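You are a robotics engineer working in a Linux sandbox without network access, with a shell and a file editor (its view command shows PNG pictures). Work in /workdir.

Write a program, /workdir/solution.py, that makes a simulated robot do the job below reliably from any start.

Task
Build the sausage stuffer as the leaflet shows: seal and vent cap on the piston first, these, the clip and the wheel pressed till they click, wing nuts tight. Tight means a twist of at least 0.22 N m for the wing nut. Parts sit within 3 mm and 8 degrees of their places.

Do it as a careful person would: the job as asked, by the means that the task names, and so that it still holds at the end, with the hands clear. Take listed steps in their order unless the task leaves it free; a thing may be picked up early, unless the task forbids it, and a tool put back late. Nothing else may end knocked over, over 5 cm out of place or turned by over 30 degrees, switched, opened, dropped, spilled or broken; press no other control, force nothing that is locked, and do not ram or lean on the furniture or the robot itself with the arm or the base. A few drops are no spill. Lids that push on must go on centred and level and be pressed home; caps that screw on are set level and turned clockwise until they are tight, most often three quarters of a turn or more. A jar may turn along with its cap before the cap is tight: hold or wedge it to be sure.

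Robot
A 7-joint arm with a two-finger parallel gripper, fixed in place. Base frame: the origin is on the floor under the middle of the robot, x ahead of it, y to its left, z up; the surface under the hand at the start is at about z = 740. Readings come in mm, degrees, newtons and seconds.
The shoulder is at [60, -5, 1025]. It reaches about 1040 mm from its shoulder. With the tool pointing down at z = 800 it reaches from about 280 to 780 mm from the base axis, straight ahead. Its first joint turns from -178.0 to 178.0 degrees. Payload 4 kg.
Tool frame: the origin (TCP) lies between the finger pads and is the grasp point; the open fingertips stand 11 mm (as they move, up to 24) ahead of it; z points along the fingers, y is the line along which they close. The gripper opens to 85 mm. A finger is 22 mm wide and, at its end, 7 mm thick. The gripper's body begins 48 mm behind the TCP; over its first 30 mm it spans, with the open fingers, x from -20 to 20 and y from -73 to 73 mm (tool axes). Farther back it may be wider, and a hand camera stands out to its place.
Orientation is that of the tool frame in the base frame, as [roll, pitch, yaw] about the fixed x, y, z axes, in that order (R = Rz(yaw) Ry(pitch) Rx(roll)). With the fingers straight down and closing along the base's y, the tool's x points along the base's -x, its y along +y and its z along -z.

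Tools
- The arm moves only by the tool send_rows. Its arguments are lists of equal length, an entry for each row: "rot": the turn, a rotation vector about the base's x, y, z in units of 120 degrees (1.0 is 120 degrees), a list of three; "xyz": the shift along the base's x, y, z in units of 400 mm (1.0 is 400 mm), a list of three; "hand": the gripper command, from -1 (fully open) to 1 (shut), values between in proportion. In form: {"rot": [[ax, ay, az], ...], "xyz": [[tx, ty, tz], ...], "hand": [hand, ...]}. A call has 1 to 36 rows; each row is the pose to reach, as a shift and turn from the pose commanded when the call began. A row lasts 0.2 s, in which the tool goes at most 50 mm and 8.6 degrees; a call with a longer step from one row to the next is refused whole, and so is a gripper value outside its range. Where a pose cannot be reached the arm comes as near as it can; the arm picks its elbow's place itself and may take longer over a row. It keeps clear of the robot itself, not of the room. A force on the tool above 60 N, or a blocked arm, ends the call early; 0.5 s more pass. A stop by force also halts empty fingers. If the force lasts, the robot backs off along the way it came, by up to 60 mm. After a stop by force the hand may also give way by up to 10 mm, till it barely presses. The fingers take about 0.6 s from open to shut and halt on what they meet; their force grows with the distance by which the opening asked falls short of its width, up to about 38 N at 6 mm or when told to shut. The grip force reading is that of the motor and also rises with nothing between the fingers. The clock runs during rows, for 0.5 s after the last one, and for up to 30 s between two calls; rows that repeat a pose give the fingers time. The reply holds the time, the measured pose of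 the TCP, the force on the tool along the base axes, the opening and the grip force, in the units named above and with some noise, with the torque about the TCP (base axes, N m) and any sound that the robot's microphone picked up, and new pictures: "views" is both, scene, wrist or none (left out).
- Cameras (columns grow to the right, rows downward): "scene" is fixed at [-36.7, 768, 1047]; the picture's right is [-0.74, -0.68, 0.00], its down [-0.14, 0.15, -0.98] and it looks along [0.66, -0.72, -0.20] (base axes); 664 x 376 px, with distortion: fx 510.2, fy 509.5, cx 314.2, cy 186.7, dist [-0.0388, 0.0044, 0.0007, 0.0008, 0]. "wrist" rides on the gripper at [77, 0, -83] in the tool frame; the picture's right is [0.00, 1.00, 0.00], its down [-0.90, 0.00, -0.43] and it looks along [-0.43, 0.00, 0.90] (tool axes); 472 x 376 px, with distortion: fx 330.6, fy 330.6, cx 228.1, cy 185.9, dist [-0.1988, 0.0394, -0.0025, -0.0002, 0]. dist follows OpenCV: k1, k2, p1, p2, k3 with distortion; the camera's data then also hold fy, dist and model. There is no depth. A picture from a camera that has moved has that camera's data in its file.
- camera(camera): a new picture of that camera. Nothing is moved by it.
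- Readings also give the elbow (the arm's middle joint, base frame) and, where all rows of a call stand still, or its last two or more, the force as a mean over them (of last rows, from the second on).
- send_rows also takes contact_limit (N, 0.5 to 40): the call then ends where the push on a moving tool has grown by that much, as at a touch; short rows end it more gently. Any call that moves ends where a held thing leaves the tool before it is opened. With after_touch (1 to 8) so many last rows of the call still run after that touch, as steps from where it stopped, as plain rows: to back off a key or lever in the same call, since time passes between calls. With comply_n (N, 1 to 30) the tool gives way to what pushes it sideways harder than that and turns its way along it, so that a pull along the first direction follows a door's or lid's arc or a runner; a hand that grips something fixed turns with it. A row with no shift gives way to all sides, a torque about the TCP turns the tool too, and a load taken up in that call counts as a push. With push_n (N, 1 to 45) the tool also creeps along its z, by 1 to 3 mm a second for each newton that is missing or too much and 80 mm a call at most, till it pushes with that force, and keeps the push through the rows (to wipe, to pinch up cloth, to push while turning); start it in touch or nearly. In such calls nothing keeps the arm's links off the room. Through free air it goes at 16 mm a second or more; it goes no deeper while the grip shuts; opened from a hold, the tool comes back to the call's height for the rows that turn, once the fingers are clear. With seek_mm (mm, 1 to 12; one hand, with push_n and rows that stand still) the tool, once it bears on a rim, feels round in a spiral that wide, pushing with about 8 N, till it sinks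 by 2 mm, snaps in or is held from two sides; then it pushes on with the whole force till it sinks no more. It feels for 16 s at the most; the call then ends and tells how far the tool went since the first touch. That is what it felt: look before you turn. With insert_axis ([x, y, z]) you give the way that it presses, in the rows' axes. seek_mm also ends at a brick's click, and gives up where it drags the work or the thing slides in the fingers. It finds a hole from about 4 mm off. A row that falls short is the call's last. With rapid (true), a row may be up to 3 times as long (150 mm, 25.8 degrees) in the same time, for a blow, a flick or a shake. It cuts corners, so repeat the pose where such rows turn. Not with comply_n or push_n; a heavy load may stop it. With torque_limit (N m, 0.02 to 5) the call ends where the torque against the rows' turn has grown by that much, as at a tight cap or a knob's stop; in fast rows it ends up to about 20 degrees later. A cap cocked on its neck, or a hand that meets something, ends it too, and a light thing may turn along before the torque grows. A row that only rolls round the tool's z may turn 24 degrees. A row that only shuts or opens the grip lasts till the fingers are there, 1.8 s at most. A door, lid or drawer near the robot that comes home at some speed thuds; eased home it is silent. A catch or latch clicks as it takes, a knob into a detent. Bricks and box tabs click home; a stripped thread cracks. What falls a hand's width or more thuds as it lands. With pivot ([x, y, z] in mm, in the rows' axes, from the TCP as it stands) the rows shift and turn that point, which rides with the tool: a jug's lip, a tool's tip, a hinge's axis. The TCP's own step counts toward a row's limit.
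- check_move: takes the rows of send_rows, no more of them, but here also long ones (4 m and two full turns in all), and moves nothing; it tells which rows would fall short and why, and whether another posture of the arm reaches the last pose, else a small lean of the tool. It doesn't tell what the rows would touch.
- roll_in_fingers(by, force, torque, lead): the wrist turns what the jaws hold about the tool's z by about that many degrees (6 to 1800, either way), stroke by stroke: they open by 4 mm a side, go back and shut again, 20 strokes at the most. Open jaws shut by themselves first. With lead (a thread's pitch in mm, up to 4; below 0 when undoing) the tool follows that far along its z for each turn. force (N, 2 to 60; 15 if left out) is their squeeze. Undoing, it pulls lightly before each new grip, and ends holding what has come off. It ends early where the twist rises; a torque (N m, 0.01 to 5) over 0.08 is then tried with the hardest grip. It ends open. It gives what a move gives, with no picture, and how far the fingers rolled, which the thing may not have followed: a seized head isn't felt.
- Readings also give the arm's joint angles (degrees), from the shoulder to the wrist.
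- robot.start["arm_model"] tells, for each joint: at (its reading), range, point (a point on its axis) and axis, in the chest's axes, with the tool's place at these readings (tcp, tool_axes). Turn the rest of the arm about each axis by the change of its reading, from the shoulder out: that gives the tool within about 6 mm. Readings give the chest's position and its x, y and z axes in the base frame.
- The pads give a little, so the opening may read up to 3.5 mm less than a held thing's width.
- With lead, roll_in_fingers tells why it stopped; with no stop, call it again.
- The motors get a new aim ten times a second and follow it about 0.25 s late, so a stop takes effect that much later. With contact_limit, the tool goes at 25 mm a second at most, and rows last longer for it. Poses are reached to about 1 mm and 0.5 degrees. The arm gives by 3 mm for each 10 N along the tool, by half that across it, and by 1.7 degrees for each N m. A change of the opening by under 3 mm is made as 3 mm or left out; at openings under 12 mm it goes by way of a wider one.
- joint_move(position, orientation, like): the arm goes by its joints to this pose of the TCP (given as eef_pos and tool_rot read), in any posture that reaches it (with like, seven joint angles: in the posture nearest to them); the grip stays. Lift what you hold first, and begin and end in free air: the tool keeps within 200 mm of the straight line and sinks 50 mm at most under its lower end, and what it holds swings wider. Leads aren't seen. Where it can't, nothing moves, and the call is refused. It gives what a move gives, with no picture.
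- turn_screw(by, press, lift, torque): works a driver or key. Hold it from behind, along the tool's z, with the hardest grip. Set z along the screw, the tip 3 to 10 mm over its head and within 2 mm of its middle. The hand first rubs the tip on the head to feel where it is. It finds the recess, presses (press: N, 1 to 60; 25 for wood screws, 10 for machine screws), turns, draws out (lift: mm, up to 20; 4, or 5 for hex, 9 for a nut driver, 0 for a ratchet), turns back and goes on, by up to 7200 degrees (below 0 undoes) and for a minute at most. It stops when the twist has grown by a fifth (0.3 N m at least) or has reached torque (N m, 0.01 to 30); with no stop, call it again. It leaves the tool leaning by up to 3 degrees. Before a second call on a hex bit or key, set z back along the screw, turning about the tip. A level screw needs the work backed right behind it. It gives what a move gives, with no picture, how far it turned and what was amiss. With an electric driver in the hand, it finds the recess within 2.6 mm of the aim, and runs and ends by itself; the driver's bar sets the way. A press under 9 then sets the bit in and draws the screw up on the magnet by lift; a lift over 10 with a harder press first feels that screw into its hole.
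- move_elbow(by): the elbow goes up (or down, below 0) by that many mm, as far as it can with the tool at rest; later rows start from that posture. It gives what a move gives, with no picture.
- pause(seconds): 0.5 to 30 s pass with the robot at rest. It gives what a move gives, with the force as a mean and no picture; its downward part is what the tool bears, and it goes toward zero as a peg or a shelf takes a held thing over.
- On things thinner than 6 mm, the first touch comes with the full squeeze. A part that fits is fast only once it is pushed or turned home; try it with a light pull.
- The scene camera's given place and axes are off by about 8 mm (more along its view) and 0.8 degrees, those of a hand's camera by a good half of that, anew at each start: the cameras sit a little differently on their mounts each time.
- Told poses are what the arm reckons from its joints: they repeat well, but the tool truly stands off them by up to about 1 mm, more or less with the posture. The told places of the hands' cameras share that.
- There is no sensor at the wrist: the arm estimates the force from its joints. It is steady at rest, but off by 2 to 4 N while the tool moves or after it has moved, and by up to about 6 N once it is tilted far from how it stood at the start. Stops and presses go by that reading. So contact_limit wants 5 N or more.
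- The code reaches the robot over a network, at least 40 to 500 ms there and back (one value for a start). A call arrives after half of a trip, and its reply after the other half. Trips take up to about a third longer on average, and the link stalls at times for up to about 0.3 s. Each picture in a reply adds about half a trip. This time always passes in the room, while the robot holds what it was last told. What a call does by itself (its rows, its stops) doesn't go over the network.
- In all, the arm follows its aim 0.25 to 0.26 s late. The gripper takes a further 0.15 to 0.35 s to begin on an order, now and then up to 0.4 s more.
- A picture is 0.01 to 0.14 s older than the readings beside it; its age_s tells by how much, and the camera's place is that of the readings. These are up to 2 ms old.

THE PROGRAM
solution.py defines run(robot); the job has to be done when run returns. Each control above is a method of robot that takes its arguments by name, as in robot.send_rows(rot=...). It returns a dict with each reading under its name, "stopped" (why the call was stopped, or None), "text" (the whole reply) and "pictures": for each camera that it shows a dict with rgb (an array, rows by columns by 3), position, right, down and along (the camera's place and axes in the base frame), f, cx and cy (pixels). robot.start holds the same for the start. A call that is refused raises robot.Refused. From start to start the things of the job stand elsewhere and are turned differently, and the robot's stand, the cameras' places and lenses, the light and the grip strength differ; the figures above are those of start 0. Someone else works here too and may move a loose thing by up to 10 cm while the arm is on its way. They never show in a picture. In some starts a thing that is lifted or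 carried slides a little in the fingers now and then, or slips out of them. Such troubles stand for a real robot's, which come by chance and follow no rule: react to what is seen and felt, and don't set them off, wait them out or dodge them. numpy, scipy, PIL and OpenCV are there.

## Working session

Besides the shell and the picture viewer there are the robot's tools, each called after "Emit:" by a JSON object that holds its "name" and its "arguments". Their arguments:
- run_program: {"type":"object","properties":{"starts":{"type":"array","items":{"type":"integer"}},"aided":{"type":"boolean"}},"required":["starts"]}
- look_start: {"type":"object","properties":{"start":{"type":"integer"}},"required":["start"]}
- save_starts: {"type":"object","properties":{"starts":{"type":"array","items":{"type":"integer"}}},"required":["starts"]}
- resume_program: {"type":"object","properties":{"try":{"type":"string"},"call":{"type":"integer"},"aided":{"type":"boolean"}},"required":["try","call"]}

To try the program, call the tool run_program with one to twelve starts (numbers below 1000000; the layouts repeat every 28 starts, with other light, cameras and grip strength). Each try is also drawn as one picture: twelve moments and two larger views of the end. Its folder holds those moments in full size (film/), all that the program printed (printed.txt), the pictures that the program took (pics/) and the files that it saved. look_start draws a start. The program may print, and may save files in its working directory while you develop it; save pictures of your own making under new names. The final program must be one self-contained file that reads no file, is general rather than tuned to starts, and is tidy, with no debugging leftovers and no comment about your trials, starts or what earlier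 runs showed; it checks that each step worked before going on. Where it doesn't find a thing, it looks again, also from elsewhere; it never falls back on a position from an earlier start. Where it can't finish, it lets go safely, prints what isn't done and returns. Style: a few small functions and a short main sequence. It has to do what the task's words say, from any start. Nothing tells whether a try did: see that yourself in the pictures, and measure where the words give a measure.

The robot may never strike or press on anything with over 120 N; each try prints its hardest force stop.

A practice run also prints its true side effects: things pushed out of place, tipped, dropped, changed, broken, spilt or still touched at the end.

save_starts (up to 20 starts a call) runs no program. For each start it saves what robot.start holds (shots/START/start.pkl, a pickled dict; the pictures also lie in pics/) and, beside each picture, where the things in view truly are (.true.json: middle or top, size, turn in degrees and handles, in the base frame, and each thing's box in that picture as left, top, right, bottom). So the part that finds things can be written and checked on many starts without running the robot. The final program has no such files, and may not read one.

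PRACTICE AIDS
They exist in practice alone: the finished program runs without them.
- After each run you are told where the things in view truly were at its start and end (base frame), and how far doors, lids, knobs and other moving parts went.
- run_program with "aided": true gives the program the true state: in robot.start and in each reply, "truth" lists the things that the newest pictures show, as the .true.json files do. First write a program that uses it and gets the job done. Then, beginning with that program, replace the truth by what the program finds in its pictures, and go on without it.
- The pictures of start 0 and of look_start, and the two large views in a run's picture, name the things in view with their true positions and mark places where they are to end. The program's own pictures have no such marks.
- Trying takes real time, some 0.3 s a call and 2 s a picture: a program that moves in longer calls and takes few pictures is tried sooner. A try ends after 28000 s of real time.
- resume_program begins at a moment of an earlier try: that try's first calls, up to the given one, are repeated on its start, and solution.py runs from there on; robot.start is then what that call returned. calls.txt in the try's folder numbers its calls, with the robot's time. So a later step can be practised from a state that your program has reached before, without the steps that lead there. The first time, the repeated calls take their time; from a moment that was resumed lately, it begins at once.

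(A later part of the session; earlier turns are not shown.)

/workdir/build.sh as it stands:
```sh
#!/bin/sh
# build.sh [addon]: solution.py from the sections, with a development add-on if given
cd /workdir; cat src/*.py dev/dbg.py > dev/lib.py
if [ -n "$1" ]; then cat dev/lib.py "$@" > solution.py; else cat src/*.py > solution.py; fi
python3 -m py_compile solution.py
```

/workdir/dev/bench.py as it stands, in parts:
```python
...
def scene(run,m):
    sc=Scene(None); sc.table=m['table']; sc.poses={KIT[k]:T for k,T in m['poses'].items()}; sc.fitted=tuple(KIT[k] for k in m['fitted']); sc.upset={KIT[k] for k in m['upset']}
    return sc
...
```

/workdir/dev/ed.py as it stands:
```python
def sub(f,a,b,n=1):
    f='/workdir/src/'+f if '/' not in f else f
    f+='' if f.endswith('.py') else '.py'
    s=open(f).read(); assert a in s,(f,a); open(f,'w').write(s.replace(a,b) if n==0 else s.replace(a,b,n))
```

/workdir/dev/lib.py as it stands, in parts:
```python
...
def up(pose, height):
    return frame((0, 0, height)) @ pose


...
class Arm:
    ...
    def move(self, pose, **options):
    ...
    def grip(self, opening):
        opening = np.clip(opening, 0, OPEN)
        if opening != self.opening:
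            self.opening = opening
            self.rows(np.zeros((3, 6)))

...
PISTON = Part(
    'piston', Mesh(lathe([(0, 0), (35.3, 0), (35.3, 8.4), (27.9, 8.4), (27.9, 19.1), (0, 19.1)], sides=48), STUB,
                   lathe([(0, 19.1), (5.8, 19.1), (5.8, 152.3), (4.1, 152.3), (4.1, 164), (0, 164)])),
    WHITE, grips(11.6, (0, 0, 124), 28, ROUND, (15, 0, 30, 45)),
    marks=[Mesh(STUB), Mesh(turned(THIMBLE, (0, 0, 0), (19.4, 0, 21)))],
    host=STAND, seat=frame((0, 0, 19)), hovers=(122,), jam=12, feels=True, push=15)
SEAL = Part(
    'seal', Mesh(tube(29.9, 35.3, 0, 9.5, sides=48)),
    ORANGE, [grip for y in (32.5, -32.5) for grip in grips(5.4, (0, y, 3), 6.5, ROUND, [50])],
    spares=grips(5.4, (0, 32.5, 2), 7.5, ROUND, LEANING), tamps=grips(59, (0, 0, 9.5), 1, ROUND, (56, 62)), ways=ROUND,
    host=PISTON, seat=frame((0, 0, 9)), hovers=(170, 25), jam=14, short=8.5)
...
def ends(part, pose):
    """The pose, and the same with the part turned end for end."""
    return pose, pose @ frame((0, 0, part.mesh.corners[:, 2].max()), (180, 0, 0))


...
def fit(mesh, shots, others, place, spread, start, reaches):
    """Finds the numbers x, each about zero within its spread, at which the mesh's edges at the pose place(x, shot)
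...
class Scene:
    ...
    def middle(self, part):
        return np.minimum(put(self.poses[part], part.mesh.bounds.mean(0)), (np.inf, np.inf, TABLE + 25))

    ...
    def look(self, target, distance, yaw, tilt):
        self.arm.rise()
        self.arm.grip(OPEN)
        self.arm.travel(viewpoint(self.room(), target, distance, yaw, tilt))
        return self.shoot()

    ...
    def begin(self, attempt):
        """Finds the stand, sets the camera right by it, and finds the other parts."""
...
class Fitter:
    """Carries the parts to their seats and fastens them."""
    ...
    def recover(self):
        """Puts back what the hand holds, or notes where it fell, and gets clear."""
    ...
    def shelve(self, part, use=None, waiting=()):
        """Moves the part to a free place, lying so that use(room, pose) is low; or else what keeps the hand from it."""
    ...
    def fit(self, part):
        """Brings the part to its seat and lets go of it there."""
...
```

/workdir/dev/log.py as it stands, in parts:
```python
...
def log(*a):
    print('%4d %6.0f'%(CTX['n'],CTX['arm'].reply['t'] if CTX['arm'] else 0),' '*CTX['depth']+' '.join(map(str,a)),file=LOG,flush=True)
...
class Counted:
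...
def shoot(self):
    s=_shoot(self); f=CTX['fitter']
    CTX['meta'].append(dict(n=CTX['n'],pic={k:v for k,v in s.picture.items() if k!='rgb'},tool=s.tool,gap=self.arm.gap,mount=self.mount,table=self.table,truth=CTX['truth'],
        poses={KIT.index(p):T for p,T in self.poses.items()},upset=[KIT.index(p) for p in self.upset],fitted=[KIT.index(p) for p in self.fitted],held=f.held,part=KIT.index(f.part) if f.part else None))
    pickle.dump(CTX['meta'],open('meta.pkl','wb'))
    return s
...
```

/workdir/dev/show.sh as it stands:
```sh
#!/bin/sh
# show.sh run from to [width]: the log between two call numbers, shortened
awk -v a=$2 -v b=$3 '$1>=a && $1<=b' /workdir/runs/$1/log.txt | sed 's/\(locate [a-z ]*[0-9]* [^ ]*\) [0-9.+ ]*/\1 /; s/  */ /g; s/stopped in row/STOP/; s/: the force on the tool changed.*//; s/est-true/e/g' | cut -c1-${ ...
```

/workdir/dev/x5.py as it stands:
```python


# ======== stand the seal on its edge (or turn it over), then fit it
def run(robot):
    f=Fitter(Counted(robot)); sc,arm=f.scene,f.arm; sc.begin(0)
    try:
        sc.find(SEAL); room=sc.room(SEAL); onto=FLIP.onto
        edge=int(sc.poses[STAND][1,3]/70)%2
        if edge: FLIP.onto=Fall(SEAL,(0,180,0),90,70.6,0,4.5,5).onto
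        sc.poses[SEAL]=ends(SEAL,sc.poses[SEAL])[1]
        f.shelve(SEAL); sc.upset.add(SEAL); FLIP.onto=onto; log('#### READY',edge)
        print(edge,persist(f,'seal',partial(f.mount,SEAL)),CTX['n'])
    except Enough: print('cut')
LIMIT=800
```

```bash
cd /workdir; F='align piston\|find piston\|right piston\|lower\|locate piston\|bear'; for s in 7 25 3; do echo == $s; dev/show.sh 063_start$s 49 100 200 | grep -v "$F" | head -20; done; echo == 14; dev/show.sh 063_start14 49 800 200 | grep -E "set_down|TOOK|locate seal|TROUBLE|####|thud|flip" | sed 's/locate seal.*\[/ls [/' | head -60
```

```text
== 7
 51 106 calibrate [695.8 172.7 740.0 | 0.0 0.0 -108.1] (-1.7 -2.5 -0.3 -0.1 0.2 0.0) m 0.65
 51 106 find seal
 55 115 locate seal 0.85+0.74 [610.5 378.1 740.0 | 0.0 0.0 -0.7] e (1.5 0.1 -0.2) yaw -1/-111 tilt 0
 55 115 shelve seal
 55 115 pick seal grip(71)
 55 115 take seal grip(71)
 60 124 align seal d (-1.5 -0.7 0.0 0.0 -0.0 0.1) m 0.42 [609.0 377.5 749.5 | -180.0 0.0 164.4] e (-0.0 -0.5 -0.2) yaw 164/-111 tilt 0
 64 130 TOOK gap 43.6 of 70.6 [605.7 379.3 764.8 | 179.8 45.0 164.1] (0.8 -0.0 0.9 -0.0 0.0 -0.0)
 64 130 set_down [625.4 364.0 774.1 | 0.0 -75.0 180.0]
 70 142 CARRY seal checks 1 from [605.7 379.3 764.8 | 179.8 45.0 164.1] to [609.7 364.0 787.6 | 180.0 -60.0 -0.0] q (57 60 8 84 66 39 56) (88 77 60 104 -4 -8 -74) elbow 1115.1 h (22 22 21 21 20 21 21 
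 71 145 . [609.3 363.9 771.6 | 179.4 -60.2 0.4] F (0.7 -1.1 3.0) Tz 0.39 gap 43.6 
 72 146 release
 74 148 #### READY 0
 74 148 ===== seal cpu 37
 74 148 mount seal 0
 74 148 fit seal
 74 148 fetch seal
 76 152 . [609.4 363.8 967.1 | 179.4 -60.0 0.4] F (1.4 -1.3 -1.1) Tz 0.38 gap 85.2 thud, thud, thud 
 92 179 right seal
 92 179 find seal
== 25
 49 104 calibrate [721.8 229.3 740.0 | 0.0 0.0 -89.2] (-0.1 -0.1 0.1 0.0 -0.0 -0.0) m 0.66
 49 104 find seal
 52 110 locate seal 0.85+0.73 [621.4 460.0 740.0 | 0.0 0.0 -3.7] e (1.4 -0.0 -0.2) yaw -4/74 tilt 0
 52 110 shelve seal
 52 110 pick seal grip(71)
 52 110 take seal grip(71)
 57 118 align seal d (0.1 -0.2 0.0 0.0 -0.0 -1.0) m 0.77 [621.5 459.8 749.5 | -180.0 0.0 -154.7] e (1.5 -0.2 -0.2) yaw -155/74 tilt 0
 61 125 TOOK gap 44.1 of 70.6 [615.8 457.7 763.8 | -179.5 -60.3 24.6] (-1.8 -0.0 0.5 -0.0 -0.3 -0.0)
 61 125 set_down [577.4 429.2 775.3 | 165.0 -90.0 0.0]
 65 135 CARRY seal checks 1 from [615.8 457.7 763.8 | -179.5 -60.3 24.6] to [563.6 432.9 795.4 | 180.0 29.7 165.0] q (42 63 -8 100 -29 -48 16) (59 56 12 74 27 43 93) elbow 1260.9 h (22 22 22 22 21 21 
 66 138 . [564.3 433.7 780.6 | 179.9 29.8 164.9] F (-3.1 2.3 3.0) Tz -0.11 gap 44.1 
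 67 139 release
 69 142 #### READY 1
 69 142 ===== seal cpu 35
 69 142 mount seal 0
 69 142 fit seal
 69 142 fetch seal
 71 145 . [563.5 432.2 971.1 | 179.9 29.9 165.0] F (-3.6 1.8 -1.7) Tz -0.07 gap 85.1 thud, thud 
 72 148 . [545.1 295.0 970.6 | 157.2 -1.7 96.3] F (-0.8 1.7 -0.5) Tz -0.15 gap 85.1 thud, thud 
 87 175 right seal
== 3
 52 109 calibrate [615.1 264.6 740.0 | 0.0 0.0 -89.2] (-1.2 -1.3 -0.1 -0.1 0.1 0.0) m 0.73
 52 109 find seal
 56 117 locate seal 0.82+0.77 [411.0 469.5 740.0 | 0.0 0.0 0.7] e (-0.0 0.5 -0.2) yaw 1/-8 tilt 0
 56 117 shelve seal
 56 117 pick seal grip(71)
 56 117 take seal grip(71)
 62 128 align seal d (-0.0 0.0 0.0 0.0 -0.0 -4.8) m 0.73 [410.9 469.6 749.5 | -180.0 0.0 175.9] e (-0.1 0.6 -0.2) yaw 176/-8 tilt 0
 66 135 TOOK gap 43.6 of 70.6 [404.8 470.3 762.1 | -179.2 -59.8 -5.1] (-0.2 0.0 -0.2 0.0 0.2 -0.0)
 66 135 set_down [439.2 455.4 775.3 | -75.0 -90.0 0.0]
 70 142 CARRY seal checks 1 from [404.8 470.3 762.1 | -179.2 -59.8 -5.1] to [442.5 443.2 795.5 | 180.0 30.2 -75.0] q (82 64 1 94 -98 -59 25) (7 61 -51 91 -152 -32 49) elbow 1232.9 h (23 23 22 22 22 21
 71 145 . [442.4 443.3 780.0 | 179.8 30.2 -75.2] F (-0.1 -1.6 7.2) Tz 0.06 gap 43.6 
 72 146 release
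 74 149 #### READY 1
 74 149 ===== seal cpu 35
 74 149 mount seal 0
 74 149 fit seal
 74 149 fetch seal
 76 152 . [442.3 443.2 970.9 | 179.9 30.2 -75.2] F (0.2 -0.3 2.7) Tz 0.05 gap 85.2 thud 
 94 183 right seal
 94 183 find seal
== 14
 53 123 ls [427.5 685.8 740.0 | 0.0 0.0 0.3] e (-0.5 -0.2 -0.2) yaw 0/-139 tilt 0
 60 140 TOOK gap 43.2 of 70.6 [423.5 685.6 765.8 | 179.8 44.9 -162.1] (1.1 0.0 2.0 -0.0 -0.1 0.0)
 60 140 set_down [562.0 94.3 774.1 | 0.0 -75.0 150.0]
 73 163 #### READY 0
 96 212 ls [553.0 72.6 775.3 | 151.8 -90.0 0.0] e (-0.9 0.4 0.3) yaw 1
 110 245 ls [553.1 72.6 775.3 | 151.9 -90.0 0.0] e (-0.7 0.3 0.3) yaw 
 118 267 TOOK gap 43.6 of 70.6 [558.0 70.3 784.5 | -179.9 0.0 -28.1] (-0.3 0.0 0.5 0.0 -0.0 0.0)
 118 267 set_down [568.4 87.9 775.3 | -60.0 -90.0 0.0]
 128 289 . [565.4 92.4 968.4 | -180.0 0.1 120.0] F (0.7 0.9 1.6) Tz -0.03 gap 84.8 thud 
 132 297 ls [565.9 99.4 775.3 | 119.7 -90.0 0.0] e (-0.7 -0.7 0.3) yaw
 146 331 ls [566.4 99.5 775.3 | 119.6 -90.0 0.0] e (-0.3 -0.6 0.3) yaw
 159 363 TOOK gap 44.0 of 70.6 [568.5 95.5 785.4 | -179.9 -0.2 118.9] (-0.2 0.0 1.4 -0.0 -0.2 -0.0)
 159 363 set_down [569.4 88.6 775.3 | -45.0 -90.0 0.0]
 169 385 . [566.9 92.3 968.7 | 179.9 0.0 -44.9] F (-1.0 -0.8 2.3) Tz -0.06 gap 85.2 thud 
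 173 392 ls [569.3 89.9 775.3 | -45.0 -90.0 0.0] e (-0.0 0.2 0.3) yaw 
 187 426 ls [569.3 89.8 775.3 | -44.8 -90.0 0.0] e (-0.0 0.2 0.3) yaw 
 196 453 TOOK gap 43.2 of 70.6 [564.0 95.7 788.7 | 179.7 -35.2 -44.9] (-0.8 0.0 1.0 -0.0 -0.2 -0.0)
 196 453 set_down [564.9 93.1 752.1 | 0.0 -20.0 135.0]
 212 486 ls [562.3 95.3 740.0 | 0.0 0.0 -6.2] e (-0.7 -0.7 -0.2) yaw -6/110 tilt 0
 226 520 ls [562.5 95.4 740.0 | 0.0 0.0 -3.9] e (-0.5 -0.6 -0.2) yaw -4/110 tilt 0
 236 545 TOOK gap 5.6 of 5.4 [561.9 130.0 767.1 | -179.7 -49.9 -17.7] (-0.0 0.0 0.4 0.0 0.1 0.0)
 277 604 flip_seal
 304 657 TOOK gap 70.4 of 70.6 [606.7 208.4 768.0 | 179.6 -60.2 -11.7] (-0.0 0.0 -0.1 -0.0 -0.2 0.0)
 315 677 ls [591.3 213.8 740.0 | 0.0 0.0 1.9] e (0.3 1.8 -13.2) yaw 2/128 tilt 23
 331 716 ls [592.2 211.7 754.5 | -0.1 -22.8 -6.2] e (-0.6 -0.1 0.9) yaw -6/128 tilt 23
 345 744 TOOK gap 5.6 of 5.4 [558.0 233.5 770.9 | 160.3 -35.1 51.5] (-0.1 0.0 0.5 -0.0 -0.3 0.0)
 345 744 set_down [566.0 92.0 740.0 | 0.0 0.0 105.0]
 359 779 ls [567.7 89.6 740.0 | 0.0 0.0 0.7] e (-0.3 -0.4 -0.2) yaw 1/-127 tilt 0
 372 807 ls [567.9 89.7 740.0 | 0.0 0.0 -3.0] e (-0.1 -0.3 -0.2) yaw -3/-127 tilt 0
 386 837 TOOK gap 44.0 of 70.6 [562.6 93.7 762.3 | 179.8 -60.0 -34.3] (-0.2 0.0 0.2 0.0 -0.0 -0.0)
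 386 837 set_down [562.0 94.3 774.1 | 0.0 -75.0 150.0]
 396 858 TROUBLE it has not clicked gap 55.2
 438 941 ls [529.4 111.0 740.0 | 0.0 0.0 3.3] e (-0.6 -0.0 -0.2) yaw 3/68 tilt 180
 452 976 ls [529.5 111.1 740.0 | 0.0 0.0 0.3] e (-0.5 0.1 -0.2) yaw 0/68 tilt 180
 470 1010 TOOK gap 5.6 of 5.4 [505.3 87.5 766.6 | 179.9 -50.0 -27.6] (0.0 0.0 -0.2 0.0 -0.0 0.0)
 503 1059 flip_seal
 529 1113 TOOK gap 70.0 of 70.6 [596.0 206.9 768.4 | -179.6 -60.0 -13.6] (-0.4 0.0 0.1 -0.0 -0.0 0.0)
 540 1134 ls [579.6 210.9 757.3 | 6.7 8.4 -3.5] e (0.2 -0.7 -0.0) yaw -3/85 tilt 173
 556 1173 ls [580.5 210.2 758.4 | -2.8 -6.8 5.8] e (-0.1 -0.6 1.1) yaw 6/85 tilt 173
 567 1196 TOOK gap 6.4 of 5.4 [568.3 242.6 784.3 | 177.0 -26.7 9.7] (0.3 0.0 0.1 0.0 0.1 -0.0)
 567 1196 set_down [566.0 92.0 740.0 | 0.0 0.0 105.0]
 581 1228 ls [565.4 89.6 740.0 | 0.0 0.0 2.3] 
 594 1256 ls [565.7 89.7 740.0 | 0.0 0.0 -1.1] 
 608 1286 TOOK gap 44.4 of 70.6 [559.8 93.8 763.8 | -179.6 -60.1 -30.3] (-1.3 0.0 1.2 -0.0 -0.1 0.0)
 608 1286 set_down [562.0 94.3 774.1 | 0.0 -75.0 150.0]
 618 1308 TROUBLE it has not clicked gap 55.6
 664 1407 ls [517.9 34.6 775.3 | 142.1 -90.0 0.0] e (-0.4 -0.3 0.3) yaw 142/-128 tilt 90
 682 1451 ls [525.4 28.8 775.3 | -38.0 -90.0 0.0] e (-0.3 -0.3 0.3) yaw -38/-128 tilt 90
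 682 1451 TROUBLE the seal cannot be gripped gap 85.2
 725 1548 ls [525.5 28.6 775.3 | -38.1 -90.0 0.0] e (-0.3 -0.4 0.3) yaw -38/-128
 742 1586 ls [525.3 28.4 775.3 | -38.1 -90.0 0.0] e (-0.4 -0.6 0.3) yaw -38/-128
 742 1586 TROUBLE the seal cannot be gripped gap 85.2
 785 1685 ls [518.1 34.7 775.3 | 141.8 -90.0 0.0] e (-0.2 -0.2 0.3) yaw 142/-128
```

```bash
cd /workdir; cat > dev/e_.py <<'EOF'
from ed import sub
sub('h_fitter', '''        arm.grip(grip.width - grip.play - 8)
''', '''        self.width = grip.width
        arm.grip(grip.width - grip.play - 8)
''')
sub('h_fitter', '''        self.part = self.arm.load = None
        self.arm.grip(self.arm.gap + 10)
''', '''        self.part = self.arm.load = None
        self.arm.grip(self.width + 10)
''')
sub('h_fitter', '''        self.seats, self.clicks = {}, 0   ''', '''        self.width = 0                                       # of what the fingers were last shut on
        self.seats, self.clicks = {}, 0   ''')
EOF
cd dev; python3 e_.py; cd ..; sed -i 's/edge=int(sc.poses\[STAND\]\[1,3\]\/70)%2/edge=int(sc.poses[STAND][1,3]\/70)==3/' dev/x5.py; sed -i 's/^LIMIT=800/LIMIT=620/' dev/x5.py
./build.sh dev/log.py dev/x5.py; python3 -c "import solution"
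```

```text
(no output)
```

Emit:
{"name": "run_program", "arguments": {"starts": [7,14,25,3,9,17], "aided": true}}

```text
start 7: the program crashed; ended at 125 s after 60 calls; force stops 0; side effects: none; picture: runs/064_start7/film.png
truly, at the start (base frame, mm): stuffer stand middle [686.0, 176.0, 824.0], turned -108.0 degrees; stuffer barrel middle [731.0, 443.0, 797.0], turned 159.0 degrees; stuffing nozzle middle [497.0, 232.0, 751.0], turned -69.0 degrees; stuffer piston middle [502.0, 87.0, 822.0], turned 70.0 degrees; stuffer crosshead middle [501.0, -39.0, 751.0], turned -132.0 degrees; nozzle clip middle [526.0, 328.0, 748.0], turned 46.0 degrees; piston seal middle [609.0, 378.0, 745.0], turned -111.0 degrees; vent cap middle [427.0, 149.0, 746.0], turned 17.0 degrees; wing nut middle [512.0, 464.0, 750.0], turned 91.0 degrees; wing nut middle [601.0, -72.0, 750.0], turned -73.0 degrees; hand wheel middle [643.0, -126.0, 752.0], turned -54.0 degrees; yellow sprouting tier middle [537.0, -240.0, 761.0], turned 61.0 degrees; orange sprouting tier middle [712.0, -264.0, 761.0], turned 11.0 degrees
truly, at the end (base frame, mm): stuffer stand middle [686.0, 176.0, 824.0], turned -108.0 degrees; stuffer barrel middle [731.0, 443.0, 797.0], turned 159.0 degrees; stuffing nozzle middle [497.0, 232.0, 751.0], turned -69.0 degrees; stuffer piston middle [502.0, 87.0, 822.0], turned 70.0 degrees; stuffer crosshead middle [501.0, -39.0, 751.0], turned -132.0 degrees; nozzle clip middle [526.0, 328.0, 748.0], turned 46.0 degrees; piston seal middle [610.0, 328.0, 745.0], turned -110.0 degrees; vent cap middle [427.0, 149.0, 746.0], turned 17.0 degrees; wing nut middle [512.0, 464.0, 750.0], turned 91.0 degrees; leaflet middle [924.0, 197.0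, 873.0], turned -89.0 degrees
Traceback (most recent call last):
  File "solution.py", line 1730, in run
    f.shelve(SEAL); sc.upset.add(SEAL); FLIP.onto=onto; log('#### READY',edge)
    ~~~~~~~~^^^^^^
  File "solution.py", line 1579, in g
    r=f(self,*a,**k)
  File "solution.py", line 1299, in shelve
    self.pick(part, grip)
    ~~~~~~~~~^^^^^^^^^^^^
  File "solution.py", line 1579, in g
    r=f(self,*a,**k)
  File "solution.py", line 1220, in pick
    self.held = self.take(part, grip)
                ~~~~~~~~~^^^^^^^^^^^^
  File "solution.py", line 1682, in take
    r=_take(self,part,grip); log('TOOK gap',self.arm.gap,'of',grip.width,fmt(self.arm.pose),vec(change(inv(grip.pose),r))); return r
  File "solution.py", line 1579, in g
    r=f(self,*a,**k)
  File "solution.py", line 1209, in take
    scene.refine(part, [scene.shoot()], (20, 20, 0, 0, 0, 1 if part.marks else 10))
    ~~~~~~~~~~~~^^^^^^^^^^^^^^^^^^^^^^^^^^^^^^^^^^^^^^^^^^^^^^^^^^^^^^^^^^^^^^^^^^^
  File "solution.py", line 1098, in refine
    raise Trouble(f'the {part.name} is not where it was')
<run_path>.Trouble: the seal is not where it was

start 14: the program ran to its end; ended at 333 s after 164 calls; force stops 0; side effects: none; picture: runs/064_start14/film.png
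truly, at the start (base frame, mm): stuffer stand middle [610.0, 423.0, 824.0], turned -71.0 degrees; stuffer barrel middle [593.0, 664.0, 797.0], turned 161.0 degrees; stuffing nozzle middle [423.0, 405.0, 751.0], turned -109.0 degrees; stuffer piston middle [619.0, 216.0, 822.0], turned -145.0 degrees; stuffer crosshead middle [478.0, 193.0, 751.0], turned -5.0 degrees; nozzle clip middle [388.0, 587.0, 748.0], turned -42.0 degrees; piston seal middle [428.0, 686.0, 745.0], turned -139.0 degrees; vent cap middle [548.0, 291.0, 746.0], turned 12.0 degrees; wing nut middle [484.0, 563.0, 750.0], turned 158.0 degrees; wing nut middle [727.0, 182.0, 750.0], turned -83.0 degrees; hand wheel middle [679.0, 137.0, 752.0], turned -127.0 degrees; yellow sprouting tier middle [466.0, -28.0, 761.0], turned 61.0 degrees; orange sprouting tier middle [641.0, -52.0, 761.0], turned 11.0 degrees
truly, at the end (base frame, mm): stuffer stand middle [610.0, 423.0, 824.0], turned -71.0 degrees; stuffer barrel middle [593.0, 664.0, 797.0], turned 161.0 degrees; stuffing nozzle middle [423.0, 405.0, 751.0], turned -109.0 degrees; stuffer piston middle [619.0, 215.0, 822.0], turned -144.0 degrees; stuffer crosshead middle [478.0, 193.0, 751.0], turned -5.0 degrees; nozzle clip middle [388.0, 587.0, 748.0], turned -42.0 degrees; piston seal middle [619.0, 215.0, 754.0], turned 13.0 degrees; vent cap middle [548.0, 291.0, 746.0], turned 12.0 degrees; wing nut middle [484.0, 563.0, 750.0], turned 158.0 degrees; wing nut middle [727.0, 182.0, 750.0], turned -83.0 degrees; hand wheel middle [679.0, 137.0, 752.0], turned -127.0 degrees; orange sprouting tier middle [641.0, -52.0, 761.0], turned 11.0 degrees; yellow sprouting tier middle [466.0, -28.0, 761.0], turned 61.0 degrees; leaflet middle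 [853.0, 410.0, 873.0], turned -89.0 degrees
False True 164

start 25: the program ran to its end; ended at 1273 s after 620 calls; force stops 0; side effects: stuffer seal on the floor; picture: runs/064_start25/film.png
truly, at the start (base frame, mm): stuffer stand middle [712.0, 229.0, 824.0], turned -89.0 degrees; stuffer barrel middle [778.0, 442.0, 797.0], turned -58.0 degrees; stuffing nozzle middle [569.0, 324.0, 751.0], turned -97.0 degrees; stuffer piston middle [518.0, 187.0, 822.0], turned -28.0 degrees; stuffer crosshead middle [579.0, 55.0, 751.0], turned 46.0 degrees; nozzle clip middle [496.0, 491.0, 748.0], turned 93.0 degrees; piston seal middle [620.0, 460.0, 745.0], turned 74.0 degrees; vent cap middle [499.0, 362.0, 746.0], turned 167.0 degrees; wing nut middle [671.0, 377.0, 750.0], turned -116.0 degrees; wing nut middle [459.0, 33.0, 750.0], turned 51.0 degrees; hand wheel middle [772.0, -58.0, 752.0], turned 46.0 degrees
truly, at the end (base frame, mm): stuffer stand middle [712.0, 229.0, 824.0], turned -89.0 degrees; stuffer barrel middle [778.0, 442.0, 797.0], turned -58.0 degrees; stuffing nozzle middle [569.0, 324.0, 751.0], turned -97.0 degrees; stuffer piston middle [518.0, 187.0, 822.0], turned -28.0 degrees; stuffer crosshead middle [579.0, 55.0, 751.0], turned 46.0 degrees; nozzle clip middle [496.0, 491.0, 748.0], turned 93.0 degrees; vent cap middle [499.0, 362.0, 746.0], turned 167.0 degrees; wing nut middle [671.0, 377.0, 750.0], turned -116.0 degrees; wing nut middle [459.0, 33.0, 750.0], turned 51.0 degrees; hand wheel middle [772.0, -58.0, 752.0], turned 46.0 degrees; orange sprouting tier middle [747.0, -229.0, 761.0], turned 11.0 degrees; yellow sprouting tier middle [572.0, -205.0, 761.0], turned 61.0 degrees; sprouter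 catch bowl middle [720.0, -401.0, 765.0], turned -89.0 degrees; siphon cap middle [594.0, -343.0, 751.0], turned -89.0 degrees; leaflet middle [969.0, -397.0, 873.0], turned -89.0 degrees; siphon cap middle [595.0, -403.0, 751.0], turned -89.0 degrees
Trying to seal: the seal is nowhere to be seen.
Trying to seal: the seal is nowhere to be seen.
Trying to seal: the seal is nowhere to be seen.
Trying to seal: the seal is nowhere to be seen.
Trying to seal: the seal is nowhere to be seen.
Trying to seal: the seal is nowhere to be seen.
cut

start 3: the program ran to its end; ended at 1137 s after 620 calls; force stops 0; side effects: none; picture: runs/064_start3/film.png
truly, at the start (base frame, mm): stuffer stand middle [606.0, 264.0, 824.0], turned -89.0 degrees; stuffer barrel middle [588.0, 437.0, 797.0], turned -29.0 degrees; stuffing nozzle middle [459.0, 368.0, 751.0], turned -95.0 degrees; stuffer piston middle [658.0, 76.0, 822.0], turned -151.0 degrees; stuffer crosshead middle [503.0, 89.0, 751.0], turned 54.0 degrees; nozzle clip middle [673.0, 508.0, 748.0], turned -167.0 degrees; piston seal middle [411.0, 469.0, 745.0], turned -8.0 degrees; vent cap middle [386.0, -56.0, 746.0], turned 164.0 degrees; wing nut middle [378.0, 223.0, 750.0], turned -104.0 degrees; wing nut middle [412.0, 167.0, 750.0], turned 107.0 degrees; hand wheel middle [531.0, -10.0, 752.0], turned 39.0 degrees; yellow sprouting tier middle [466.0, -169.0, 761.0], turned 61.0 degrees; orange sprouting tier middle [641.0, -193.0, 761.0], turned 11.0 degrees; siphon cap middle [488.0, -307.0, 751.0], turned -89.0 degrees
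truly, at the end (base frame, mm): stuffer stand middle [606.0, 264.0, 824.0], turned -89.0 degrees; stuffer barrel middle [588.0, 437.0, 797.0], turned -29.0 degrees; stuffing nozzle middle [459.0, 368.0, 751.0], turned -95.0 degrees; stuffer piston middle [648.0, 74.0, 822.0], turned -152.0 degrees; stuffer crosshead middle [726.0, -52.0, 751.0], turned 0.0 degrees; nozzle clip middle [673.0, 508.0, 748.0], turned -167.0 degrees; piston seal middle [648.0, 73.0, 754.0], turned 3.0 degrees; vent cap middle [386.0, -56.0, 746.0], turned 164.0 degrees; wing nut middle [378.0, 223.0, 750.0], turned -104.0 degrees; wing nut middle [412.0, 167.0, 750.0], turned 107.0 degrees; hand wheel middle [531.0, -10.0, 752.0], turned 39.0 degrees; yellow sprouting tier middle [466.0, -169.0, 761.0], turned 61.0 degrees; orange sprouting tier middle [641.0, -193.0, 761.0], turned 11.0 degrees; leaflet middle [853.0, 268.0, 873.0], turned -89.0 degrees; wooden lid knob middle [418.0, -323.0, 754.0], turned -89.0 degrees; sprouter catch bowl middle [614.0, -365.0, 765.0], turned -89.0 degrees
Trying to seal: the seal cannot be gripped.
Trying to seal: it hung askew on the piston.
Trying to seal: the seal cannot be gripped.
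Trying to seal: it hung askew on the piston.
cut

start 9: the program crashed; ended at 124 s after 57 calls; force stops 0; side effects: none; picture: runs/064_start9/film.png
truly, at the start (base frame, mm): stuffer stand middle [641.0, 300.0, 824.0], turned -89.0 degrees; stuffer barrel middle [736.0, 548.0, 797.0], turned -129.0 degrees; stuffing nozzle middle [542.0, 444.0, 751.0], turned -89.0 degrees; stuffer piston middle [566.0, 84.0, 822.0], turned -48.0 degrees; stuffer crosshead middle [481.0, 142.0, 751.0], turned -114.0 degrees; nozzle clip middle [451.0, 481.0, 748.0], turned 115.0 degrees; piston seal middle [491.0, 564.0, 745.0], turned 92.0 degrees; vent cap middle [770.0, 71.0, 746.0], turned 143.0 degrees; wing nut middle [455.0, 259.0, 750.0], turned 47.0 degrees; wing nut middle [398.0, 178.0, 750.0], turned -14.0 degrees; hand wheel middle [638.0, 31.0, 752.0], turned 48.0 degrees
truly, at the end (base frame, mm): stuffer stand middle [641.0, 300.0, 824.0], turned -89.0 degrees; stuffer barrel middle [736.0, 548.0, 797.0], turned -129.0 degrees; stuffing nozzle middle [542.0, 444.0, 751.0], turned -89.0 degrees; stuffer piston middle [566.0, 84.0, 822.0], turned -48.0 degrees; stuffer crosshead middle [481.0, 142.0, 751.0], turned -114.0 degrees; nozzle clip middle [451.0, 481.0, 748.0], turned 115.0 degrees; piston seal middle [489.0, 522.0, 745.0], turned 88.0 degrees; vent cap middle [770.0, 71.0, 746.0], turned 143.0 degrees; wing nut middle [455.0, 259.0, 750.0], turned 47.0 degrees; wing nut middle [398.0, 178.0, 750.0], turned -14.0 degrees; hand wheel middle [638.0, 31.0, 752.0], turned 48.0 degrees
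Traceback (most recent call last):
  File "solution.py", line 1730, in run
    f.shelve(SEAL); sc.upset.add(SEAL); FLIP.onto=onto; log('#### READY',edge)
    ~~~~~~~~^^^^^^
  File "solution.py", line 1579, in g
    r=f(self,*a,**k)
  File "solution.py", line 1299, in shelve
    self.pick(part, grip)
    ~~~~~~~~~^^^^^^^^^^^^
  File "solution.py", line 1579, in g
    r=f(self,*a,**k)
  File "solution.py", line 1220, in pick
    self.held = self.take(part, grip)
                ~~~~~~~~~^^^^^^^^^^^^
  File "solution.py", line 1682, in take
    r=_take(self,part,grip); log('TOOK gap',self.arm.gap,'of',grip.width,fmt(self.arm.pose),vec(change(inv(grip.pose),r))); return r
  File "solution.py", line 1579, in g
    r=f(self,*a,**k)
  File "solution.py", line 1209, in take
    scene.refine(part, [scene.shoot()], (20, 20, 0, 0, 0, 1 if part.marks else 10))
    ~~~~~~~~~~~~^^^^^^^^^^^^^^^^^^^^^^^^^^^^^^^^^^^^^^^^^^^^^^^^^^^^^^^^^^^^^^^^^^^
  File "solution.py", line 1098, in refine
    raise Trouble(f'the {part.name} is not where it was')
<run_path>.Trouble: the seal is not where it was

start 17: the program ran to its end; ended at 335 s after 181 calls; force stops 0; side effects: none; picture: runs/064_start17/film.png
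truly, at the start (base frame, mm): stuffer stand middle [606.0, 194.0, 824.0], turned -89.0 degrees; stuffer barrel middle [634.0, 398.0, 797.0], turned -69.0 degrees; stuffing nozzle middle [411.0, 226.0, 751.0], turned -93.0 degrees; stuffer piston middle [650.0, -11.0, 822.0], turned -152.0 degrees; stuffer crosshead middle [437.0, 17.0, 751.0], turned -46.0 degrees; nozzle clip middle [395.0, 462.0, 748.0], turned -100.0 degrees; piston seal middle [483.0, 422.0, 745.0], turned -95.0 degrees; vent cap middle [358.0, 126.0, 746.0], turned -11.0 degrees; wing nut middle [475.0, 95.0, 750.0], turned -108.0 degrees; wing nut middle [391.0, 328.0, 750.0], turned 162.0 degrees; hand wheel middle [700.0, -118.0, 752.0], turned 58.0 degrees
truly, at the end (base frame, mm): stuffer stand middle [606.0, 194.0, 824.0], turned -89.0 degrees; stuffing nozzle middle [411.0, 226.0, 751.0], turned -93.0 degrees; stuffer piston middle [650.0, -12.0, 822.0], turned -152.0 degrees; stuffer crosshead middle [437.0, 17.0, 751.0], turned -46.0 degrees; nozzle clip middle [395.0, 462.0, 748.0], turned -100.0 degrees; piston seal middle [650.0, -12.0, 754.0], turned -144.0 degrees; vent cap middle [358.0, 126.0, 746.0], turned -11.0 degrees; wing nut middle [475.0, 95.0, 750.0], turned -108.0 degrees; wing nut middle [391.0, 328.0, 750.0], turned 162.0 degrees; hand wheel middle [700.0, -118.0, 752.0], turned 58.0 degrees; orange sprouting tier middle [641.0, -264.0, 761.0], turned 11.0 degrees; yellow sprouting tier middle [466.0, -240.0, 761.0], turned 61.0 degrees; leaflet middle [853.0, 197.0, 873.0], turned -89.0 degrees
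False True 181
```

```bash
cd /workdir; F='align piston\|find piston\|right piston\|lower\|locate piston\|bear\|calibrate\|take seal\|pick seal\|shelve seal'; for s in 14 17 25; do echo == $s; dev/show.sh 064_start$s 52 125 200 | grep -v "$F" | sed 's/locate seal.*\[/ls [/' | head -18; done; echo == 3; dev/show.sh 064_start3 49 800 200 | grep -E "set_down|TOOK|locate seal|TROUBLE|####|thud|flip|clear" | sed 's/locate seal.*\[/ls [/' | head -50; grep -n "soft\|play" old/src_057b/*.py | cut -c1-220
```

```text
== 14
 53 123 ls [427.2 686.1 740.0 | 0.0 0.0 0.5] e (-0.8 0.1 -0.2) yaw 1/-139 tilt 0
 57 133 align seal d (0.7 -0.0 0.0 0.0 0.0 -0.1) m 0.62 [427.9 686.1 749.5 | -180.0 0.0 -164.6] e (-0.1 0.1 -0.2) yaw -165/-139 tilt 0
 63 144 TOOK gap 43.6 of 70.6 [424.0 686.7 766.3 | 179.8 45.3 -164.6] (1.9 0.0 1.9 -0.0 0.3 0.0)
 63 144 set_down [562.0 94.3 774.1 | 0.0 -75.0 150.0]
 73 164 CARRY seal checks 4 from [424.0 686.7 766.3 | 179.8 45.3 -164.6] to [547.2 102.9 787.2 | 180.0 -59.7 -30.0] q (79 69 8 58 52 42 81) (28 59 -19 123 109 76 -175) elbow 1242.0 h (22 22 38 20 39 5
 74 166 . [547.2 103.5 775.0 | -179.8 -60.1 -30.3] F (0.1 0.6 3.0) Tz -0.20 gap 44.0 STOP 9
 75 168 release
 77 171 #### READY False
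 77 171 ===== seal cpu 35
 77 171 mount seal 0
 77 171 fit seal
 77 171 fetch seal
 95 208 right seal
 95 208 find seal
 100 219 ls [608.6 68.6 740.0 | 0.0 0.0 2.3] e (-0.4 -0.4 -0.2) yaw 2/-7 tilt 0
 115 251 ls [608.8 68.8 740.0 | 0.0 0.0 1.1] e (-0.2 -0.2 -0.2) yaw 1/-7 tilt 0
 122 271 align seal d (-0.2 0.0 0.0 0.0 0.0 -0.1) m 0.75 [608.6 68.9 740.0 | 0.0 0.0 1.0] e (-0.4 -0.1 -0.2) yaw 1/-7 tilt 0
== 17
 52 111 find seal
 56 120 ls [483.7 421.0 740.0 | 0.0 0.0 0.5] e (0.7 -1.0 -0.2) yaw 1/-95 tilt 0
 61 129 align seal d (-1.4 -0.3 0.0 0.0 -0.0 -2.7) m 0.52 [482.3 420.7 749.5 | 180.0 0.0 162.8] e (-0.7 -1.3 -0.2) yaw 163/-95 tilt 0
 71 141 TOOK gap 43.7 of 70.6 [478.5 421.6 765.0 | 179.7 45.1 162.7] (0.8 0.0 1.2 -0.0 0.1 -0.0)
 71 141 set_down [465.4 380.0 774.1 | 0.0 -75.0 180.0]
 77 156 CARRY seal checks 1 from [478.5 421.6 765.0 | 179.7 45.1 162.7] to [449.4 380.0 787.9 | 180.0 -59.9 -0.0] q (69 58 5 89 62 48 46) (104 67 47 116 -83 -17 0) elbow 1182.0 h (22 22 21 20 20 21 21
 78 158 . [449.9 380.7 771.7 | 179.3 -59.4 0.6] F (-2.1 0.2 1.3) Tz -0.07 gap 42.6 
 79 159 release
 81 162 #### READY False
 81 162 ===== seal cpu 38
 81 162 mount seal 0
 81 162 fit seal
 81 162 fetch seal
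 100 195 right seal
 100 195 find seal
 105 204 ls [494.7 444.5 740.0 | 0.0 0.0 -1.7] e (0.7 -0.5 -0.2) yaw -2/-96 tilt 0
 121 246 ls [494.5 444.6 740.0 | 0.0 0.0 -0.9] e (0.5 -0.4 -0.2) yaw -1/-96 tilt 0
== 25
 52 108 ls [621.3 459.9 740.0 | 0.0 0.0 2.8] e (1.3 -0.1 -0.2) yaw 3/74 tilt 0
 57 116 align seal d (0.0 0.2 0.0 -0.0 -0.0 0.7) m 0.78 [621.3 460.1 749.5 | -180.0 0.0 -131.5] e (1.3 0.1 -0.2) yaw -132/74 tilt 0
 66 129 TOOK gap 44.5 of 70.6 [616.6 455.9 764.5 | -180.0 -59.8 48.7] (-2.2 -0.0 1.1 -0.0 0.2 -0.0)
 66 129 set_down [577.4 429.2 775.3 | 165.0 -90.0 0.0]
 71 139 CARRY seal checks 1 from [616.6 455.9 764.5 | -180.0 -59.8 48.7] to [562.9 433.1 795.6 | -180.0 30.2 165.0] q (39 62 8 102 21 -47 -14) (78 64 52 75 153 -43 -50) elbow 1201.1 h (22 22 22 22 21 
 72 142 . [563.1 432.7 784.4 | -179.9 29.9 165.3] F (-3.4 0.2 0.6) Tz 0.17 gap 44.1 STOP 9
 73 142 release
 75 146 #### READY True
 75 146 ===== seal cpu 36
 75 146 mount seal 0
 75 146 fit seal
 75 146 fetch seal
 95 183 right seal
 95 183 find seal
 101 197 ls [584.2 425.5 775.3 | -14.3 -90.0 0.0] 
 117 238 ls [575.2 427.7 775.3 | 165.7 -90.0 0.0] 
 121 251 align seal d (0.2 -0.2 0.0 0.0 0.0 0.4) m 0.48 [575.4 427.5 775.3 | 166.2 -90.0 0.0] e (1.0 0.4 0.3) yaw 166/-104 tilt 90
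== 3
 56 117 ls [410.7 469.5 740.0 | 0.0 0.0 1.4] e (-0.3 0.5 -0.2) yaw 1/-8 tilt 0
 65 133 TOOK gap 42.8 of 70.6 [404.0 469.0 762.4 | -179.9 -60.1 2.4] (-0.1 0.0 0.6 0.0 -0.1 -0.0)
 65 133 set_down [439.2 455.4 775.3 | -75.0 -90.0 0.0]
 73 147 #### READY True
 98 192 ls [438.2 454.9 775.3 | -75.5 -90.0 0.0] e
 114 233 ls [438.2 455.0 775.3 | -75.8 -90.0 0.0] 
 126 262 TOOK gap 42.4 of 70.6 [438.2 458.9 785.5 | -179.8 0.0 -75.3] (-0.2 -0.0 1.5 -0.0 -0.0 0.0)
 126 262 set_down [440.4 464.1 775.3 | 60.0 -90.0 0.0]
 140 286 ls [439.6 463.2 775.3 | 59.9 -90.0 0.0] e
 156 327 ls [439.5 463.2 775.3 | 59.9 -90.0 0.0] e
 167 351 TOOK gap 44.0 of 70.6 [436.1 456.6 789.0 | 179.5 -35.4 60.1] (-1.4 0.0 1.0 0.0 -0.4 0.0)
 167 351 set_down [436.4 460.0 752.1 | 0.0 -20.0 180.0]
 180 377 ls [434.6 460.2 740.0 | 0.0 0.0 3.7] e (-0.4 0.2 -0.2) yaw 4/8 tilt 180
 196 417 ls [434.7 459.8 740.0 | 0.0 0.0 1.5] e (-0.3 -0.2 -0.2) yaw 1/8 tilt 180
 211 442 TOOK gap 5.6 of 5.4 [408.9 482.4 766.8 | -179.6 -49.9 29.8] (0.2 0.0 0.2 0.0 0.1 0.0)
 249 493 flip_seal
 275 539 TOOK gap 70.4 of 70.6 [647.4 75.0 768.3 | 179.9 -59.7 -2.2] (-0.2 0.0 0.2 -0.0 0.3 0.0)
 286 556 ls [634.2 76.5 751.0 | 2.9 12.6 1.0] e (2.3 0.3 -2.3) yaw 1/4 tilt 157
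 302 587 ls [635.7 76.3 754.1 | -1.2 -22.9 -0.6] e (0.9 0.4 0.5) yaw -1/4 tilt 157
 302 587 clear piston seal
 320 617 TOOK gap 28.0 of 27.6 [503.5 89.1 766.6 | 179.6 0.0 54.3] (0.2 0.0 0.1 0.0 -0.0 0.0)
 320 617 set_down [726.0 -52.0 740.0 | 0.0 0.0 180.0]
 334 639 ls [634.9 76.5 751.7 | 1.3 3.6 -3.6] e (2.2 0.4 -1.6) yaw -4/4 tilt 157
 350 671 ls [635.8 76.3 754.3 | 0.3 -23.1 -3.9] e (1.0 0.4 0.7) yaw -4/4 tilt 157
 350 671 TROUBLE the seal cannot be gripped gap 84.8
 389 740 ls [634.6 76.5 752.0 | 1.3 5.3 -0.1] e (2.0 0.4 -1.3) yaw -0/4 tilt 157
 405 772 ls [635.8 76.3 754.6 | 2.2 -22.8 -9.1] e (0.9 0.4 1.0) yaw -9/4 tilt 157
 420 799 TOOK gap 70.8 of 70.6 [625.2 77.9 773.6 | -176.2 -63.0 -15.4] (-1.0 0.0 0.2 -0.0 -0.2 -0.0)
 425 807 TROUBLE it hung askew on the piston gap 80.8
 467 865 flip_seal
 500 920 TOOK gap 70.8 of 70.6 [644.0 76.8 768.4 | 180.0 -59.9 -30.8] (-0.4 0.0 0.0 0.0 0.1 -0.0)
 511 938 ls [633.3 84.6 750.5 | 11.3 6.1 9.4] e (2.0 -0.2 -2.9) yaw 9/3 tilt 156
 527 970 ls [634.2 83.2 754.8 | -11.6 -20.3 -0.2] e (0.6 0.2 1.1) yaw -0/3 tilt 156
 527 970 TROUBLE the seal cannot be gripped gap 85.2
 566 1039 ls [634.4 83.4 751.7 | -8.1 -15.9 -1.2] e (1.2 0.1 -1.8) yaw -1/3 tilt 156
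 582 1071 ls [634.1 83.4 754.6 | -10.2 -20.8 -4.1] e (0.5 0.3 0.9) yaw -4/3 tilt 156
 597 1100 TOOK gap 70.8 of 70.6 [623.3 88.5 772.2 | -175.7 -68.1 -34.6] (0.1 0.0 0.5 -0.0 -0.2 -0.0)
 602 1107 TROUBLE it hung askew on the piston gap 80.4
old/src_057b/b_robot.py:80:        self.load, self.soft = None, False                   # the held part's points in the tool frame; whether it gives way
old/src_057b/b_robot.py:90:        if self.load is not None and (emptied or self.gap < self.opening + 2 and not self.soft):
old/src_057b/c_parts.py:8:    play: float = 0                      # how much narrower the part may get between the pads, by turning or giving way
old/src_057b/c_parts.py:9:    soft: bool = False                   # whether it gives way so far that the gap tells nothing
old/src_057b/c_parts.py:172:FLIP = Fall(SEAL, (0, 180, 0), 105, 70.6, 0, 4.5, 5, twins=ROUND, play=20, soft=True)
old/src_057b/c_parts.py:183:         *(Fall(nut, (-98, s * 14, 90 - s * 2), 64, 35.5, -3.5, 0.3, 8, leans=([], [-4]), play=21) for nut in NUTS for s in (1, -1)),
old/src_057b/c_parts.py:184:         *(Fall(nut, (-121, 0, 90), 82, 35.8, -7, 0.3, 5, leans=([], [-22]), play=21) for nut in NUTS),
old/src_057b/h_fitter.py:27:        arm.grip(grip.width - grip.play - 8)
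old/src_057b/h_fitter.py:28:        if not (grip.soft or -3.5 - grip.play < arm.gap - grip.width < 3.5):
old/src_057b/h_fitter.py:35:        self.arm.load, self.arm.soft = put(self.held, part.mesh.bounds), grip.soft
```

```bash
cd /workdir; cat > dev/e_.py <<'EOF'
from ed import sub
sub('b_robot', '''        if self.load is not None and (emptied or self.gap < self.opening + 2 and not self.soft):''',
 '''        if self.load is not None and not self.soft and (emptied or self.gap < self.opening + 2):''')
EOF
cd dev; python3 e_.py; cd ..
cat > dev/x6.py <<'EOF'


# ======== flip the seal straight from the piston, with pictures
_rel=Fitter.release; _car=Fitter.carry; PICS=[0]
def pic(f,tag):
    if PICS[0]:
        f.scene.shoot(); t=[t for t in CTX['truth'] or [] if t['name']=='piston seal']
        log('PIC',tag,'gap',f.arm.gap,f.arm.reply['gripper_force'],t and (t[0]['centre'],t[0]['tilt']))
def release(self):
    pic(self,'down'); self.part=self.arm.load=None; self.arm.grip(self.width+10); pic(self,'open'); self.arm.move(up(self.arm.pose,50)); pic(self,'up')
def carry(self,goal,drop):
    pic(self,'took'); _car(self,goal,drop); pic(self,'carried')
Fitter.release=release; Fitter.carry=carry
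def run(robot):
    f=Fitter(Counted(robot)); sc,arm=f.scene,f.arm; sc.begin(0)
    try:
        for k in range(3):
            try:
                PICS[0]=0; f.recover(); f.fit(SEAL); sc.upset.add(SEAL); PICS[0]=1
                sc.poses[SEAL]=ends(SEAL,sc.poses[PISTON]@SEAL.seat)[1]
                f.shelve(SEAL); sc.look(sc.middle(SEAL),300,0,30); pic(f,'after')
            except Trouble as e: print(e)
    except Enough: print('cut')
LIMIT=420
EOF
./build.sh dev/log.py dev/x6.py; python3 -c "import solution"
```

```text
(no output)
```

Emit:
{"name": "run_program", "arguments": {"starts": [14,3], "aided": true}}

```text
start 14: the program ran to its end; ended at 499 s after 233 calls; force stops 0; side effects: none; picture: runs/065_start14/film.png
truly, at the start (base frame, mm): stuffer stand middle [610.0, 423.0, 824.0], turned -71.0 degrees; stuffer barrel middle [593.0, 664.0, 797.0], turned 161.0 degrees; stuffing nozzle middle [423.0, 405.0, 751.0], turned -109.0 degrees; stuffer piston middle [619.0, 216.0, 822.0], turned -145.0 degrees; stuffer crosshead middle [478.0, 193.0, 751.0], turned -5.0 degrees; nozzle clip middle [388.0, 587.0, 748.0], turned -42.0 degrees; piston seal middle [428.0, 686.0, 745.0], turned -139.0 degrees; vent cap middle [548.0, 291.0, 746.0], turned 12.0 degrees; wing nut middle [484.0, 563.0, 750.0], turned 158.0 degrees; wing nut middle [727.0, 182.0, 750.0], turned -83.0 degrees; hand wheel middle [679.0, 137.0, 752.0], turned -127.0 degrees; yellow sprouting tier middle [466.0, -28.0, 761.0], turned 61.0 degrees; orange sprouting tier middle [641.0, -52.0, 761.0], turned 11.0 degrees
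truly, at the end (base frame, mm): stuffer stand middle [610.0, 423.0, 824.0], turned -71.0 degrees; stuffer barrel middle [593.0, 664.0, 797.0], turned 161.0 degrees; stuffing nozzle middle [423.0, 405.0, 751.0], turned -109.0 degrees; stuffer piston middle [619.0, 209.0, 822.0], turned -146.0 degrees; stuffer crosshead middle [457.0, 121.0, 751.0], turned -1.0 degrees; piston seal middle [620.0, 209.0, 755.0], turned 163.0 degrees; vent cap middle [548.0, 291.0, 746.0], turned 12.0 degrees; wing nut middle [727.0, 182.0, 750.0], turned -83.0 degrees; hand wheel middle [679.0, 137.0, 752.0], turned -127.0 degrees; orange sprouting tier middle [641.0, -52.0, 761.0], turned 11.0 degrees; yellow sprouting tier middle [466.0, -28.0, 761.0], turned 61.0 degrees; leaflet middle [853.0, 410.0, 873.0], turned -89.0 degrees
it hung askew on the piston
it hung askew on the piston

start 3: the program ran to its end; ended at 568 s after 318 calls; force stops 0; side effects: none; picture: runs/065_start3/film.png
truly, at the start (base frame, mm): stuffer stand middle [606.0, 264.0, 824.0], turned -89.0 degrees; stuffer barrel middle [588.0, 437.0, 797.0], turned -29.0 degrees; stuffing nozzle middle [459.0, 368.0, 751.0], turned -95.0 degrees; stuffer piston middle [658.0, 76.0, 822.0], turned -151.0 degrees; stuffer crosshead middle [503.0, 89.0, 751.0], turned 54.0 degrees; nozzle clip middle [673.0, 508.0, 748.0], turned -167.0 degrees; piston seal middle [411.0, 469.0, 745.0], turned -8.0 degrees; vent cap middle [386.0, -56.0, 746.0], turned 164.0 degrees; wing nut middle [378.0, 223.0, 750.0], turned -104.0 degrees; wing nut middle [412.0, 167.0, 750.0], turned 107.0 degrees; hand wheel middle [531.0, -10.0, 752.0], turned 39.0 degrees; yellow sprouting tier middle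 [466.0, -169.0, 761.0], turned 61.0 degrees; orange sprouting tier middle [641.0, -193.0, 761.0], turned 11.0 degrees; siphon cap middle [488.0, -307.0, 751.0], turned -89.0 degrees
truly, at the end (base frame, mm): stuffer stand middle [606.0, 264.0, 824.0], turned -89.0 degrees; stuffer barrel middle [588.0, 437.0, 797.0], turned -29.0 degrees; stuffing nozzle middle [459.0, 368.0, 751.0], turned -95.0 degrees; stuffer piston middle [657.0, 75.0, 822.0], turned -151.0 degrees; stuffer crosshead middle [503.0, 89.0, 751.0], turned 54.0 degrees; nozzle clip middle [673.0, 508.0, 748.0], turned -167.0 degrees; piston seal middle [658.0, 75.0, 755.0], turned -23.0 degrees; vent cap middle [386.0, -56.0, 746.0], turned 164.0 degrees; wing nut middle [378.0, 223.0, 750.0], turned -104.0 degrees; wing nut middle [412.0, 167.0, 750.0], turned 107.0 degrees; hand wheel middle [531.0, -10.0, 752.0], turned 39.0 degrees; leaflet middle [853.0, 268.0, 873.0], turned -89.0 degrees; orange sprouting tier middle [641.0, -193.0, 761.0], turned 11.0 degrees; yellow sprouting tier middle [466.0, -169.0, 761.0], turned 61.0 degrees; sprouter catch bowl middle [614.0, -365.0, 765.0], turned -89.0 degrees
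it hung askew on the piston
it hung askew on the piston
```

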